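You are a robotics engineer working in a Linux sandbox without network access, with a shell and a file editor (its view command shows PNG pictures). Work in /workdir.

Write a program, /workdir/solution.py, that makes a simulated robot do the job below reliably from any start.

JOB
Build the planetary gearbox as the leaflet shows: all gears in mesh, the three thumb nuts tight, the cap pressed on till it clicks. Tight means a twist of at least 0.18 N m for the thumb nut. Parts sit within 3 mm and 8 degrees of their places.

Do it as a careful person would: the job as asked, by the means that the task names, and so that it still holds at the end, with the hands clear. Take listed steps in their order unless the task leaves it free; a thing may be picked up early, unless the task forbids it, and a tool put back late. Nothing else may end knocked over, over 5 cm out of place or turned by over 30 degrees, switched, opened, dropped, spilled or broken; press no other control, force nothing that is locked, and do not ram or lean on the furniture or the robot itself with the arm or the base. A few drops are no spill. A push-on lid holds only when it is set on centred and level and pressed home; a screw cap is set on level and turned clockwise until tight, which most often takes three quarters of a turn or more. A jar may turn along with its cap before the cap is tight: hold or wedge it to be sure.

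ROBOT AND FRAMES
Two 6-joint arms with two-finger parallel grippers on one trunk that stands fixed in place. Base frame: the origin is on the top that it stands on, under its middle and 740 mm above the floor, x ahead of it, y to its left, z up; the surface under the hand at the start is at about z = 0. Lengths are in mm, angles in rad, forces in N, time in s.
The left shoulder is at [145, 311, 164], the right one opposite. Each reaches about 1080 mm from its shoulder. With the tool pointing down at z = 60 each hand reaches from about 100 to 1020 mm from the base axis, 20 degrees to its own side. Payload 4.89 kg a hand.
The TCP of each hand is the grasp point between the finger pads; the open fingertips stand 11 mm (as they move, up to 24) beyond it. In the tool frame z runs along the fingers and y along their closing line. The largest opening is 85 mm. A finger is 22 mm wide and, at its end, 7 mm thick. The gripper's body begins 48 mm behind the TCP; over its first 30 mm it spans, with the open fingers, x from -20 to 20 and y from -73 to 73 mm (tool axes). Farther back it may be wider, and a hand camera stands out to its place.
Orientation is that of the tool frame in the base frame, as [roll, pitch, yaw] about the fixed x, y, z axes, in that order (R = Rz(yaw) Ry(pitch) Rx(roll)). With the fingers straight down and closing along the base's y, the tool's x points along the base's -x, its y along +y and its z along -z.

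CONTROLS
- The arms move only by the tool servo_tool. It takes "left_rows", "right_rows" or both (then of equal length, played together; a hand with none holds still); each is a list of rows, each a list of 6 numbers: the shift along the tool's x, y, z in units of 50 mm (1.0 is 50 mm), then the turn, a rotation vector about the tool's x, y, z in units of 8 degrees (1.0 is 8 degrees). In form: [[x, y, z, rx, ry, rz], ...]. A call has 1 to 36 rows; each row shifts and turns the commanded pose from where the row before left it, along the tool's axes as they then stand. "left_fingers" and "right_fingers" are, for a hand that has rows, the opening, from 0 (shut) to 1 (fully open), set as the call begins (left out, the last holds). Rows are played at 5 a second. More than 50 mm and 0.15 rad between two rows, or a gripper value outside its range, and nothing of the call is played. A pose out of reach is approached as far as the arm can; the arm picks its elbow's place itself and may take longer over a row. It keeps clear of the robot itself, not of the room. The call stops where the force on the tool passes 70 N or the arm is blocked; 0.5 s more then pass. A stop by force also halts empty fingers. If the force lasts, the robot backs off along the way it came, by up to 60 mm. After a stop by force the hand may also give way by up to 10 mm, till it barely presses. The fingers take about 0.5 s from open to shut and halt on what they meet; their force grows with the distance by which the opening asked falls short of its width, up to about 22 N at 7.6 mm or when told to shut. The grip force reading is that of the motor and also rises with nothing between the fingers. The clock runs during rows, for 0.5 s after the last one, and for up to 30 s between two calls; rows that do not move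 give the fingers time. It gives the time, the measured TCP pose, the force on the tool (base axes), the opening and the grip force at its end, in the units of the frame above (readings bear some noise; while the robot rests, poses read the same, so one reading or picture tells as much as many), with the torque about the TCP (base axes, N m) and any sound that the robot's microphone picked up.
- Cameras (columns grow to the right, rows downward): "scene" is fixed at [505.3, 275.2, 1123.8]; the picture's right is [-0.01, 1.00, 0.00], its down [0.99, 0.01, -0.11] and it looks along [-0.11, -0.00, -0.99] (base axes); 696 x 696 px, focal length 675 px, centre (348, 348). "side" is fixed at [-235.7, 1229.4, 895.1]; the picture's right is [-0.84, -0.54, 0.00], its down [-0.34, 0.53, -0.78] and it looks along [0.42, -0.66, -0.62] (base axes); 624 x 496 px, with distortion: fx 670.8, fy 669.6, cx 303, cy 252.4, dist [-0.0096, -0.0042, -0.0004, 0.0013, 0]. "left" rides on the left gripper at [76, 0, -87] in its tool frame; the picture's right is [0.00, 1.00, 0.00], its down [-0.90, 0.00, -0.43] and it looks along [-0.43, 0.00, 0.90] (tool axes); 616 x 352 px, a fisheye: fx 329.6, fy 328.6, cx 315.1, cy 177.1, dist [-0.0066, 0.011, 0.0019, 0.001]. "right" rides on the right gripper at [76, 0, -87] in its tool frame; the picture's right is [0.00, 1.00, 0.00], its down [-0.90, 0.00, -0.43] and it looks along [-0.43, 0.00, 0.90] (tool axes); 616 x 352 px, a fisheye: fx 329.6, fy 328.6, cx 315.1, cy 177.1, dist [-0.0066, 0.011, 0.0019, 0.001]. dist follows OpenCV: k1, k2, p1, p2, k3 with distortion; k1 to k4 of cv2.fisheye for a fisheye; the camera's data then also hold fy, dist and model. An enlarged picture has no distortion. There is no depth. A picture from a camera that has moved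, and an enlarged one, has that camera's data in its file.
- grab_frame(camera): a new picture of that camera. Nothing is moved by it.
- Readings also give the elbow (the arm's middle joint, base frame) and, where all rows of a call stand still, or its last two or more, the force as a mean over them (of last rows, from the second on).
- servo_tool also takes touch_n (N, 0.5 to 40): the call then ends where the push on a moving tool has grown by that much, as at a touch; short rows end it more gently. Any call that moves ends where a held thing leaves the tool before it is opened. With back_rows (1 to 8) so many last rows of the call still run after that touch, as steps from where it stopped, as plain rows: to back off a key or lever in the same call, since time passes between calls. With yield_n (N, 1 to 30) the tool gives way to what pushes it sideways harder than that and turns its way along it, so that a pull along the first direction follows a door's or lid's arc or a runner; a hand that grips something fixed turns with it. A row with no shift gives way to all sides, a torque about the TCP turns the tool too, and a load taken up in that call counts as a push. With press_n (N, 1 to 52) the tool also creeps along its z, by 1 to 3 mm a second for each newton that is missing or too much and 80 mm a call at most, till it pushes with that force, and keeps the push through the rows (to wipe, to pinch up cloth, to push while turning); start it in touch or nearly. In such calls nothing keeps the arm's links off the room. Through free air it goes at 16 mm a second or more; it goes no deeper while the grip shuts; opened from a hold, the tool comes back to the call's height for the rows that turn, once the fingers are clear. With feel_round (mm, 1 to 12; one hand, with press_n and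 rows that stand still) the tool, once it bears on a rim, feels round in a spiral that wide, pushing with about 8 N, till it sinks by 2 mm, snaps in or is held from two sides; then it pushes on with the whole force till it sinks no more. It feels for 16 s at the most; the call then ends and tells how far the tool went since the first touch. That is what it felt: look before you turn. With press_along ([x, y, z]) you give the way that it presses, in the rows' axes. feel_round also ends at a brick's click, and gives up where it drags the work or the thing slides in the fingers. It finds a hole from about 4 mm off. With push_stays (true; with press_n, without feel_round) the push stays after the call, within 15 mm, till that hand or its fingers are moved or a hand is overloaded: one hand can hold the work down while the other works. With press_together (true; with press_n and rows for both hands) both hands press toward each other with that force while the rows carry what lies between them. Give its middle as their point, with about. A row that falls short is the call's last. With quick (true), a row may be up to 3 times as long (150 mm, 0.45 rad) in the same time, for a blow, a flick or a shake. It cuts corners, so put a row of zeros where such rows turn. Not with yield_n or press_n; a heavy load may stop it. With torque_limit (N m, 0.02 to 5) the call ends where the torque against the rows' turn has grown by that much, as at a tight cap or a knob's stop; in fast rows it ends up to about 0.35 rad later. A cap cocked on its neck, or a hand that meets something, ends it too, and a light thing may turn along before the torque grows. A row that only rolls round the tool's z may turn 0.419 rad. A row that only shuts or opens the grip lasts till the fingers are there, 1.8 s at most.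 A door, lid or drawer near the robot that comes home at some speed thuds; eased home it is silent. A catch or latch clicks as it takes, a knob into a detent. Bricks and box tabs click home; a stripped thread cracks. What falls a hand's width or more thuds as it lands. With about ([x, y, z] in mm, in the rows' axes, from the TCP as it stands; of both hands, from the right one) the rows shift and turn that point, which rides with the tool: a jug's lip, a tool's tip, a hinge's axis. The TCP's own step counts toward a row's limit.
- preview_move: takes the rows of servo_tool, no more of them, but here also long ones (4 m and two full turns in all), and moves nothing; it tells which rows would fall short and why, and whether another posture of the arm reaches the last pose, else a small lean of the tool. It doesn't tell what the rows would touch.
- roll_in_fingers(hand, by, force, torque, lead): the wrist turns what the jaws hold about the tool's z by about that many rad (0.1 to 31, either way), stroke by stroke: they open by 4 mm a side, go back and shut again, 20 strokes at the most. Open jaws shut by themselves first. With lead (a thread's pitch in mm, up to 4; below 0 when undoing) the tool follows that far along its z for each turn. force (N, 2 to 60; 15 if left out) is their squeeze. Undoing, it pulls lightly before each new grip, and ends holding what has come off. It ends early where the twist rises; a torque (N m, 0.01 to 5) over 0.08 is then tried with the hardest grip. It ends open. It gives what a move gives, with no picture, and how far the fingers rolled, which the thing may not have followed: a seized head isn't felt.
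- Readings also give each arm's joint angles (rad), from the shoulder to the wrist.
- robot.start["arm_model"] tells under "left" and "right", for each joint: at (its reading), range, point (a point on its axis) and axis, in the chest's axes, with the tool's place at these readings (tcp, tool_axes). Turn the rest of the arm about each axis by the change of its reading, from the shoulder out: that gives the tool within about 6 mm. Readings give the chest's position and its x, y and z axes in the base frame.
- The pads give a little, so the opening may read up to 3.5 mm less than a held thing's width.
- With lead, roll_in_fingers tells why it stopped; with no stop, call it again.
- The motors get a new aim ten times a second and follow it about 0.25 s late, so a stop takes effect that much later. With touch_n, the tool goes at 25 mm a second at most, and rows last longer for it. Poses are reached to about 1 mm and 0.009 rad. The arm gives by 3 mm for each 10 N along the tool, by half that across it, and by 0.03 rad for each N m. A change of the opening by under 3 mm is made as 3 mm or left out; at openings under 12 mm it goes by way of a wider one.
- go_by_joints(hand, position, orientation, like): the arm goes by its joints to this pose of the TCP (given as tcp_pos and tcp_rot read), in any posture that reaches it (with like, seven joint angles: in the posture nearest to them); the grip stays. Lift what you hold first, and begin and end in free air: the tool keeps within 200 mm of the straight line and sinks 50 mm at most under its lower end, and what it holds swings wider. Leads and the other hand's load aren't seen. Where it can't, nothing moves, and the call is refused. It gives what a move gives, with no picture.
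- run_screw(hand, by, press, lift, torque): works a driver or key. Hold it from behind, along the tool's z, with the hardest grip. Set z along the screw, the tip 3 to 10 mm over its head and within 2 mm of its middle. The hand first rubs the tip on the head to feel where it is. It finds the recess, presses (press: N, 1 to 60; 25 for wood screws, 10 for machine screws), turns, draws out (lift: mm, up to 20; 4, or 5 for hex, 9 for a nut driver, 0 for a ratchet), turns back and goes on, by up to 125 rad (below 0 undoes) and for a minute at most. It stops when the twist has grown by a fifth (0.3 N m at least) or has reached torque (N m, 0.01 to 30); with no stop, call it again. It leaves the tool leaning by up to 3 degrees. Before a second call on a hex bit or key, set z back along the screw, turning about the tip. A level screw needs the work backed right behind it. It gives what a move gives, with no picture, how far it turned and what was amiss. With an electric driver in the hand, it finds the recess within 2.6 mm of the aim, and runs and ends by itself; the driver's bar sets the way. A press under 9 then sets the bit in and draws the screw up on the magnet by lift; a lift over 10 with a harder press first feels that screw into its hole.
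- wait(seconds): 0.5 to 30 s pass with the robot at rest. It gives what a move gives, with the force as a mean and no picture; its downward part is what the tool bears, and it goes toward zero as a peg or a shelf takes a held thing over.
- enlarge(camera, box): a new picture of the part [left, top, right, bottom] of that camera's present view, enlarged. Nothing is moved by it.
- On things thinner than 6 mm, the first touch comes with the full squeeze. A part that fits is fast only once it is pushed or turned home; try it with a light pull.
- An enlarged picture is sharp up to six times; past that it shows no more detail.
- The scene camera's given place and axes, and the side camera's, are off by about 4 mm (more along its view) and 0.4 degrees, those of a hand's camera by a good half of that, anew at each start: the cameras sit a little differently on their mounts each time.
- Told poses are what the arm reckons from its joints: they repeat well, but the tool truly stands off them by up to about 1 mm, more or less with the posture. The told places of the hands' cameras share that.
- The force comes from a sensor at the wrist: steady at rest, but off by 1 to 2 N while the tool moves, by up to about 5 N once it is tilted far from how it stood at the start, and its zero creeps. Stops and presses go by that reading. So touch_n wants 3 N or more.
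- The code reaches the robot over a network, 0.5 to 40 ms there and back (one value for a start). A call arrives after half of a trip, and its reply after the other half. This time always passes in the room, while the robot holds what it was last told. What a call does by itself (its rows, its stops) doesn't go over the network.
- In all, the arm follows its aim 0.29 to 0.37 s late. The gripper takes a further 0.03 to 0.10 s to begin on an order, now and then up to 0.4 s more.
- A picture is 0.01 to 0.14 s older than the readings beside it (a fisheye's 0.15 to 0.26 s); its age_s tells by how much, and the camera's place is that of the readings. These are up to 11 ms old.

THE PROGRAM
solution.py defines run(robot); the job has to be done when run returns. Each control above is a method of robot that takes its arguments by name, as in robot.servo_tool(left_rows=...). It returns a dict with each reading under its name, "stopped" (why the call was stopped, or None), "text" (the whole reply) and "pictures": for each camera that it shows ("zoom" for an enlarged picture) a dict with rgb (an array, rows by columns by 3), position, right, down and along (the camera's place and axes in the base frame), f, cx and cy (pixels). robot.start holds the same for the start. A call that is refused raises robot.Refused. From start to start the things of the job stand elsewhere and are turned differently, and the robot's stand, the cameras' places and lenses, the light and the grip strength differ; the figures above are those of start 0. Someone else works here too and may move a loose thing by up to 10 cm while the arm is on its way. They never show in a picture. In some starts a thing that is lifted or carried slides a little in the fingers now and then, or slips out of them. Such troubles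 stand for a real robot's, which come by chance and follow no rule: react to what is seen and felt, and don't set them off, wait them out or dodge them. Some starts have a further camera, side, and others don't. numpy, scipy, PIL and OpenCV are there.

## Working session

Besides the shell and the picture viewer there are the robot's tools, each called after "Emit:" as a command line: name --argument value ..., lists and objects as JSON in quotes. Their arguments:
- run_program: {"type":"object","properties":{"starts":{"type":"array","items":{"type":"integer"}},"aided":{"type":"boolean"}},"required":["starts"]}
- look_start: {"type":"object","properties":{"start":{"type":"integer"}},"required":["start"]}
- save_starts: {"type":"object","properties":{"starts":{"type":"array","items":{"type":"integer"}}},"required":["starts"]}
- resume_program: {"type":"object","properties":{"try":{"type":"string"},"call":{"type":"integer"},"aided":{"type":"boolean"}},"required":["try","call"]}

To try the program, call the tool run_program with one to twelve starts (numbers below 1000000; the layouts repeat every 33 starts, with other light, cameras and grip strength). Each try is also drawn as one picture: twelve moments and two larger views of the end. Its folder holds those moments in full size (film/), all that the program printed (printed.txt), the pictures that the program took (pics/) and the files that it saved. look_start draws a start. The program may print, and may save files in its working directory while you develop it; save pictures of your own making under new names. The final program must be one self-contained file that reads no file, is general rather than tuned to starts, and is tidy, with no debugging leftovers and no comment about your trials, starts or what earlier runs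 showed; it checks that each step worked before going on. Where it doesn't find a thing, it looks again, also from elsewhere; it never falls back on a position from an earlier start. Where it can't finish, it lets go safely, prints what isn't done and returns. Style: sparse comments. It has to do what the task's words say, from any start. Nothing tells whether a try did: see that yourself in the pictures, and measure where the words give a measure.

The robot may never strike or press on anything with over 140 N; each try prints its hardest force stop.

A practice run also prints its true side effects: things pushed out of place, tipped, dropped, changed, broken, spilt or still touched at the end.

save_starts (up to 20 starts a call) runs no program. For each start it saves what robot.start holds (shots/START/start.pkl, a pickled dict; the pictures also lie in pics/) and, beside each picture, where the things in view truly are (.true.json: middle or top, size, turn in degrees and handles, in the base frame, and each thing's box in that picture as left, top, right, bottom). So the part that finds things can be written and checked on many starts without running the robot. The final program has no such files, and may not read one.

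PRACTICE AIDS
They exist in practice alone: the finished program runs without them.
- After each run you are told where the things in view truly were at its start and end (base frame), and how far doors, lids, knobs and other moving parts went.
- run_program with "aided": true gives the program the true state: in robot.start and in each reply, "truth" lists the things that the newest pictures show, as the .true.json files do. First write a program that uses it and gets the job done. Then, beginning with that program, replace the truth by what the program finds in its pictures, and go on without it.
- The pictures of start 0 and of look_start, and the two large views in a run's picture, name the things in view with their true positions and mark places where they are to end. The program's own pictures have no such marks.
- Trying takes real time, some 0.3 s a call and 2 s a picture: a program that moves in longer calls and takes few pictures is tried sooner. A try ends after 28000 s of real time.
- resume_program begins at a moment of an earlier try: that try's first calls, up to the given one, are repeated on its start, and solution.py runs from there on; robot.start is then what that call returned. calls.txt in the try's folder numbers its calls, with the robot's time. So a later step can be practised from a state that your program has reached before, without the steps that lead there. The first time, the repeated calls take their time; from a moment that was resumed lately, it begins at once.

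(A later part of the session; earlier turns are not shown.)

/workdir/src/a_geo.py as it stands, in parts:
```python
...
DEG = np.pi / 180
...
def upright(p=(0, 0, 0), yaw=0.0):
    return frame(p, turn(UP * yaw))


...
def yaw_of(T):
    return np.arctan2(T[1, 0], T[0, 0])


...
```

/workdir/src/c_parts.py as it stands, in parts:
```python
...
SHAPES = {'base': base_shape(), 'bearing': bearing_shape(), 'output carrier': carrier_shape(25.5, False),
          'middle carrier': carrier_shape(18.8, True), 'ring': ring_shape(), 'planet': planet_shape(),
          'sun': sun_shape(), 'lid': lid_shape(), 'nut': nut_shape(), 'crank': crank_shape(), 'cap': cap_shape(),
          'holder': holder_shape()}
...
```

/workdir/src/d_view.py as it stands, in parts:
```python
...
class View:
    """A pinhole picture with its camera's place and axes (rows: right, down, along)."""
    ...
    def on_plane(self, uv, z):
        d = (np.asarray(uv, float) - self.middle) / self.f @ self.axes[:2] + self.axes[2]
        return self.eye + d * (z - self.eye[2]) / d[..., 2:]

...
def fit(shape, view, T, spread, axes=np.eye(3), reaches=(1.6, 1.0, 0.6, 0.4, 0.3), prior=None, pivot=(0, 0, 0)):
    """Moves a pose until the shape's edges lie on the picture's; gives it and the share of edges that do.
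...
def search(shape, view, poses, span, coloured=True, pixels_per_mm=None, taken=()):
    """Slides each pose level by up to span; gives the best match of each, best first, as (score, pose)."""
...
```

View /workdir/view/end2.png

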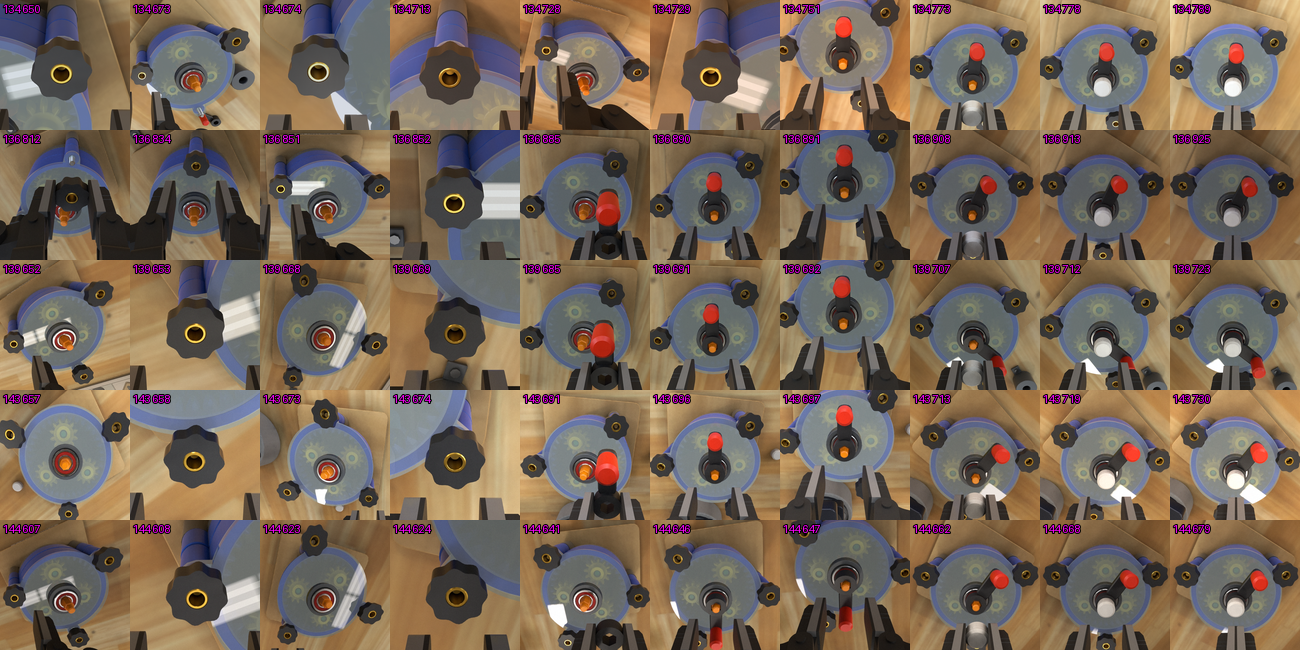

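View /workdir/view/all136.png

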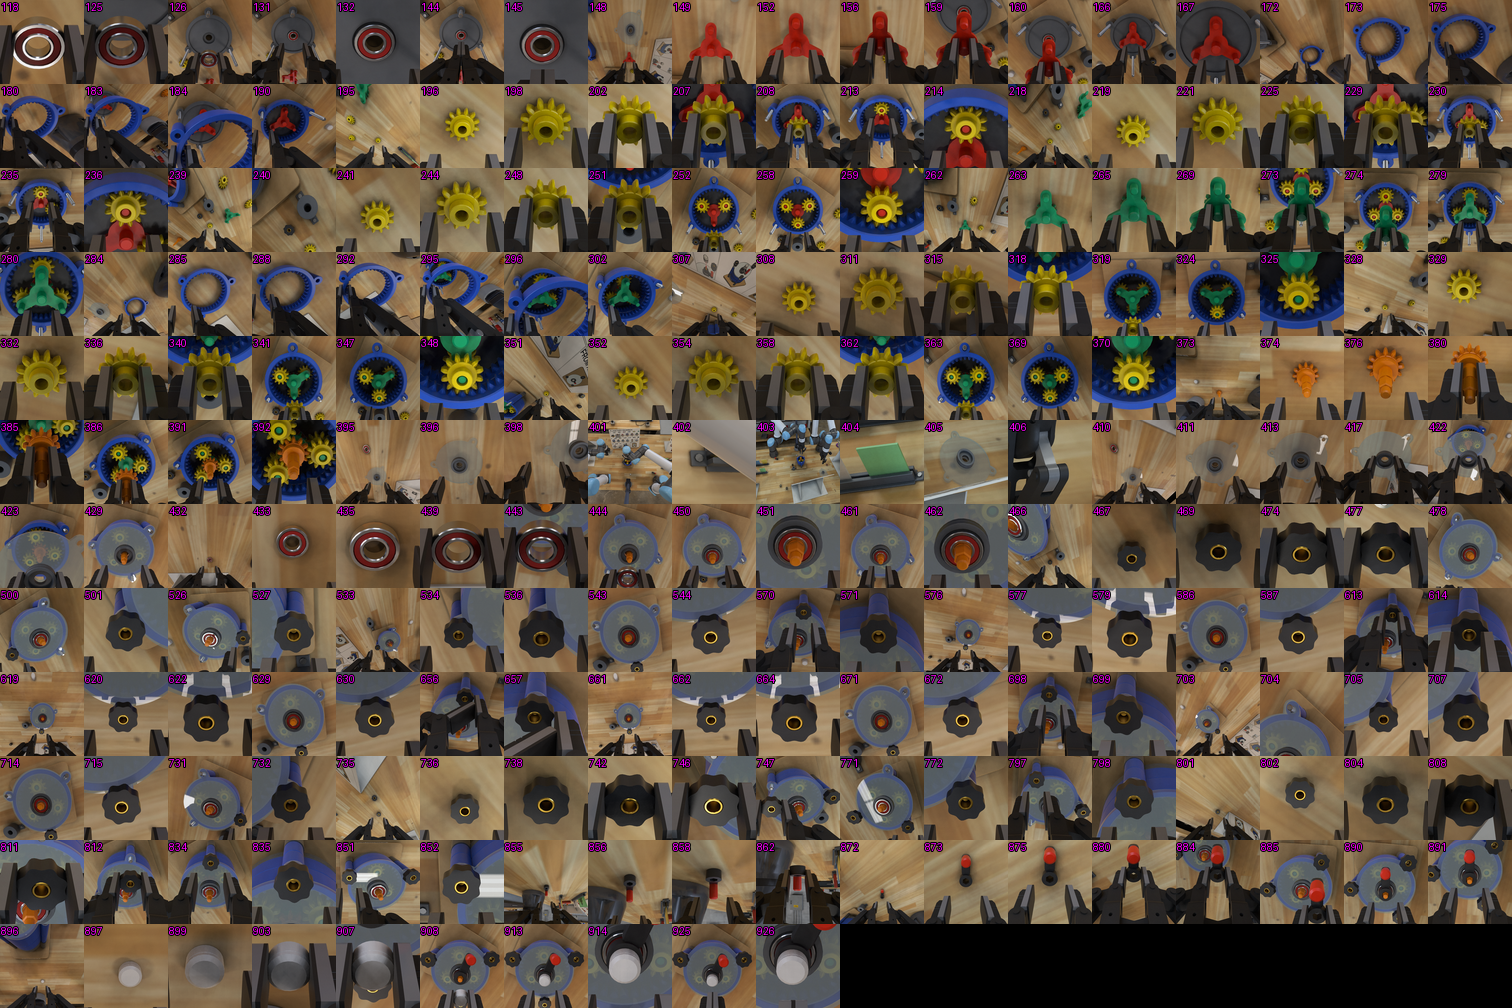

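```bash
cd /workdir && cat runs/032_start136/pics/501_zoom.json; echo; cat > t_n136.py <<'EOF'
from off import *
import sys
def load(s,n):
    j=json.load(open(f'runs/032_start{s}/pics/{n}_zoom.json')); j['rgb']=np.asarray(Image.open(f'runs/032_start{s}/pics/{n}_zoom.png').convert('RGB'))
    k=0.55
    j={**j,**{key:k*j[key] for key in('f','cx','cy')},'rgb':cv2.resize(j['rgb'],None,fx=k,fy=k,interpolation=cv2.INTER_AREA)}
    return View(j)
sh=SHAPES['nut']
def nut(v):
    a=v.rgb.astype(int); dark=cv2.morphologyEx((a.max(2)<95).astype('u1'),cv2.MORPH_CLOSE,np.ones((45,45)))
    d=cv2.distanceTransform(np.pad(dark,1),cv2.DIST_L2,3); y,x=np.unravel_index(d.argmax(),d.shape)
    best=(None,-1)
    for z in (99,102,105):
        p=v.on_plane((x,y),z+14)
        f=search(sh,v,[upright((*p[:2],z),a*DEG) for a in range(0,45,5)],14,coloured=False)
        for _,T in f[:2]:
            for _ in range(2): T,s=fit(sh,v,T,(3,3,5,0.3,0.3,4))
            if s>best[1]: best=(T,s)
    return best
if __name__=='__main__':
  for n in (501,527,544,571,587,614,630,657,672,699,715,732,772,798,835,852):
    T,s=nut(load(136,n)); print(n,T[:3,3],'cw yaw %.1f'%((-yaw_of(T)/DEG)%45),'score %.2f'%s)
EOF
OFFLINE=1 python3 t_n136.py; awk 'NR>=440 && NR<=690 {printf "%s:%s%s ", $1, $2, ($4=="servo_tool"?"":"["substr($4,1,3)"]")}' runs/032_start136/calls.txt
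```

```text
{"position": [332.2, -50.8, 270.6], "right": [-0.8584, 0.5129, 0.0072], "down": [0.4651, 0.7723, 0.4328], "along": [0.2164, 0.3749, -0.9014], "f": 1952.9, "cx": 306.1, "cy": 306.9, "age_s": 0.181}
501 [370.7   15.62 100.05] cw yaw 22.3 score 0.90
527 [371.62  13.28  99.84] cw yaw 42.0 score 0.88
544 [373.97  13.    98.61] cw yaw 29.7 score 0.93
571 [371.33  17.24  98.04] cw yaw 13.3 score 0.90
587 [375.2   13.    98.17] cw yaw 13.3 score 0.95
614 [374.04  15.85  98.43] cw yaw 21.7 score 0.75
630 [377.4   11.99  97.95] cw yaw 21.5 score 0.94
657 [375.5   21.64  97.98] cw yaw 26.1 score 0.80
672 [378.61  18.15  98.06] cw yaw 25.8 score 0.94
699 [377.5   27.08  98.22] cw yaw 26.9 score 0.89
715 [381.43  22.6   98.29] cw yaw 27.2 score 0.94
732 [379.15  22.22  97.95] cw yaw 30.2 score 0.86
772 [287.41  74.93  99.56] cw yaw 30.8 score 0.89
798 [288.88  73.76  99.88] cw yaw 25.0 score 0.87
835 [288.12 -28.52  99.9 ] cw yaw 24.5 score 0.89
852 [289.64 -28.45  99.65] cw yaw 24.9 score 0.92
440:739.7 441:745.7 442:750.3 443:757.2 444:761.8 445:767.6 446:772.3 447:774.8 448:776.4 449:777.8 450:780.0 451:780.0[enl] 452:780.5[enl] 453:782.0 454:783.4 455:785.5 456:787.3 457:788.3 458:789.3 459:790.3 460:791.4 461:792.4 462:793.4 463:794.4 464:795.5 465:796.6 466:797.6 467:798.7 468:799.7 469:800.7 470:801.7 471:802.7 472:803.8 473:804.8 474:805.8 475:807.1 476:809.1 477:809.1[enl] 478:809.5[enl] 479:811.1 480:816.4 481:821.6 482:821.6[pre] 483:821.7[enl] 484:822.0[enl] 485:824.3 486:824.3[enl] 487:826.7 488:828.3 489:830.4 490:831.8 491:833.2 492:835.4 493:835.4[enl] 494:835.8[enl] 495:837.3 496:838.7 497:840.7 498:842.5 499:843.6 500:844.6 501:845.6 502:846.7 503:847.7 504:848.8 505:849.8 506:850.8 507:851.8 508:852.9 509:853.9 510:854.9 511:855.9 512:857.0 513:858.0 514:859.6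 515:860.6 516:862.3 517:864.2 518:866.2 519:866.2[enl] 520:866.7[enl] 521:868.3 522:876.3 523:877.3 524:877.3[pre] 525:877.3[enl] 526:877.5[enl] 527:879.9 528:879.9[enl] 529:882.2 530:883.8 531:885.4 532:886.8 533:888.2 534:890.5 535:890.5[enl] 536:890.9[enl] 537:892.5 538:893.9 539:895.9 540:897.7 541:898.8 542:899.8 543:900.8 544:901.9 545:902.9 546:903.9 547:905.5 548:906.5 549:907.5 550:908.7 551:909.9 552:910.9 553:911.9 554:913.5 555:914.5 556:915.5 557:916.5 558:917.6 559:919.6 560:920.6 561:920.7[enl] 562:921.1[enl] 563:923.5 564:931.4 565:932.2 566:932.2[pre] 567:932.3[enl] 568:932.4[enl] 569:934.7 570:934.7[enl] 571:937.0 572:938.6 573:939.9 574:941.3 575:942.8 576:945.0 577:945.0[enl] 578:945.4[enl] 579:947.0 580:948.4 581:950.7 582:952.5 583:953.5 584:954.5 585:955.5 586:956.6 587:957.6 588:959.2 589:960.2 590:961.3 591:962.3 592:963.3 593:964.3 594:965.3 595:966.3 596:967.3 597:969.0 598:970.0 599:971.6 600:972.6 601:974.0 602:975.1 603:975.1[enl] 604:975.6[enl] 605:978.2 606:986.2 607:986.2[pre] 608:986.2[enl] 609:986.5[enl] 610:988.9 611:988.9[enl] 612:991.2 613:992.9 614:994.1 615:995.8 616:997.2 617:999.4 618:999.4[enl] 619:999.8[enl] 620:1001.4 621:1002.8 622:1004.8 623:1006.6 624:1007.7 625:1008.7 626:1009.7 627:1010.8 628:1011.8 629:1012.8 630:1013.8 631:1014.8 632:1016.4 633:1017.4 634:1018.5 635:1019.5 636:1020.7 637:1022.3 638:1023.3 639:1024.9 640:1025.9 641:1026.9 642:1028.3 643:1031.0 644:1031.0[enl] 645:1031.4[enl] 646:1033.2 647:1039.4 648:1039.4[pre] 649:1039.4[enl] 650:1039.5[enl] 651:1040.3[enl] 652:1042.6 653:1042.6[enl] 654:1045.0 655:1046.6 656:1048.6 657:1050.8 658:1052.2 659:1054.4 660:1054.4[enl] 661:1054.8[enl] 662:1056.4 663:1057.8 664:1060.0 665:1061.8 666:1062.8 667:1063.8 668:1064.8 669:1066.0 670:1067.0 671:1068.0 672:1069.0 673:1070.7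 674:1072.0 675:1074.0 676:1074.0[enl] 677:1074.4[enl] 678:1078.6 679:1078.7[pre] 680:1078.7[enl] 681:1078.8[enl] 682:1082.8 683:1082.8[enl] 684:1085.1 685:1086.7 686:1089.1 687:1089.1[enl] 688:1094.3 689:1099.1 690:1099.1[pre] 
```

```bash
cd /workdir && grep -H "  tight" runs/0{27,30,31}_*/log.txt | python3 -c "
import sys,re,numpy as np
rows=[]
for l in sys.stdin:
    m=re.search(r'runs/(\S+)/log.txt.*tight \[(.*?)\]',l)
    t=np.array(m.group(2).split(),float); rows.append((np.r_[np.zeros(5),t][-5:].mean(),m.group(1),t))
print(len(rows),'passes;',sum(r[0]>0.255 for r in rows),'reached 0.26')
for r in sorted(rows,key=lambda r:r[0]):
    if r[0]<=0.255: print('%.2f'%r[0],r[1],np.array2string(r[2],max_line_width=200))
"
```

```text
115 passes; 98 reached 0.26
0.02 027_start111 [ 0.03  0.05  0.03  0.01  0.03  0.04  0.04  0.04  0.04  0.02 -0.02  0.02  0.04  0.04  0.03]
0.03 030_start119 [ 0.03  0.03  0.04 -0.01  0.02  0.02  0.03  0.02  0.03  0.03  0.03  0.03  0.03  0.02  0.02]
0.03 031_start129 [ 0.03  0.04  0.02 -0.04  0.01 -0.02  0.    0.03  0.03  0.04  0.01  0.02  0.02  0.03  0.06]
0.04 027_start111 [0.05 0.06 0.05 0.05 0.04 0.03 0.04 0.01 0.05 0.03 0.01 0.04 0.05 0.05 0.04]
0.05 030_start112 [0.07 0.04 0.05 0.05 0.05 0.04 0.06 0.02 0.03 0.03 0.04 0.04 0.05 0.05 0.06]
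0.14 030_start116 [0.08 0.13 0.2  0.05 0.14 0.29 0.16 0.19 0.16 0.07 0.23 0.18 0.05]
0.16 027_start108 [-0.01 -0.01  0.18  0.15  0.24  0.2   0.34  0.11  0.29  0.28  0.22  0.15  0.17 -0.02]
0.17 027_start102 [ 0.04  0.02  0.07  0.11  0.2   0.23  0.08 -0.01 -0.02  0.16  0.19  0.18  0.16  0.16  0.14]
0.21 030_start115 [0.   0.18 0.03 0.1  0.19 0.31 0.12 0.32 0.11 0.27 0.21 0.12 0.19 0.25]
0.22 030_start114 [0.04 0.02 0.03 0.05 0.17 0.1  0.08 0.3  0.15 0.3  0.36 0.18 0.11 0.14]
0.23 030_start118 [ 0.05  0.07  0.11  0.06  0.05  0.12  0.2  -0.02  0.13  0.22  0.27  0.27  0.11  0.2   0.3 ]
0.23 031_start131 [0.16 0.11 0.19 0.02 0.28 0.02 0.24 0.15 0.08 0.33 0.24 0.37 0.27 0.01 0.27]
0.24 027_start100 [ 0.03  0.08  0.06  0.28  0.18  0.21  0.18  0.07  0.31  0.31  0.26 -0.02  0.33  0.31  0.3 ]
0.24 027_start107 [ 0.06  0.09 -0.05  0.15  0.16  0.25  0.35  0.12  0.36  0.17  0.16  0.24  0.26  0.3   0.26]
0.24 031_start121 [0.11 0.16 0.12 0.21 0.29 0.19 0.14 0.12 0.29 0.21 0.28 0.22 0.19 0.32]
0.25 027_start106 [0.03 0.02 0.16 0.18 0.12 0.17 0.18 0.2  0.12 0.25 0.2  0.31 0.23 0.27 0.23]
0.25 030_start105 [0.12 0.15 0.17 0.18 0.28 0.23 0.3  0.15 0.22 0.19 0.26 0.33 0.06 0.27 0.33]
```

```bash
cd /workdir && cmp solution.py final_a.py && echo same && wc -l solution.py && python3 -m py_compile solution.py && echo compiles && grep -nE "open\(|imwrite|pickle|truth|np\.save|np\.load" solution.py; grep -n "#" solution.py | head -50
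```

```text
same
1951 solution.py
compiles
18:# ---------------------------------------------------------------- frames
93:# ---------------------------------------------------------------- shapes of the parts
347:# ---------------------------------------------------------------- pictures and pose fitting
553:# ---------------------------------------------------------------- where the arms can go
646:# ---------------------------------------------------------------- one arm
664:GIVE = 0.3  # mm per newton along the tool, half of that across it
835:# ---------------------------------------------------------------- finding things on the bench
837:# colour, least and greatest area, and the things that may look so from afar
843:# how a fallen part comes to rest: its tilt, and the side toward which it has tipped, in degrees
1041:# ---------------------------------------------------------------- the work cell
1296:# ---------------------------------------------------------------- the gearbox as built so far
1420:# ---------------------------------------------------------------- handling the parts
1461:# The first grip is the one for fitting; any may serve to move the part on the bench.
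1664:# ---------------------------------------------------------------- the job
```

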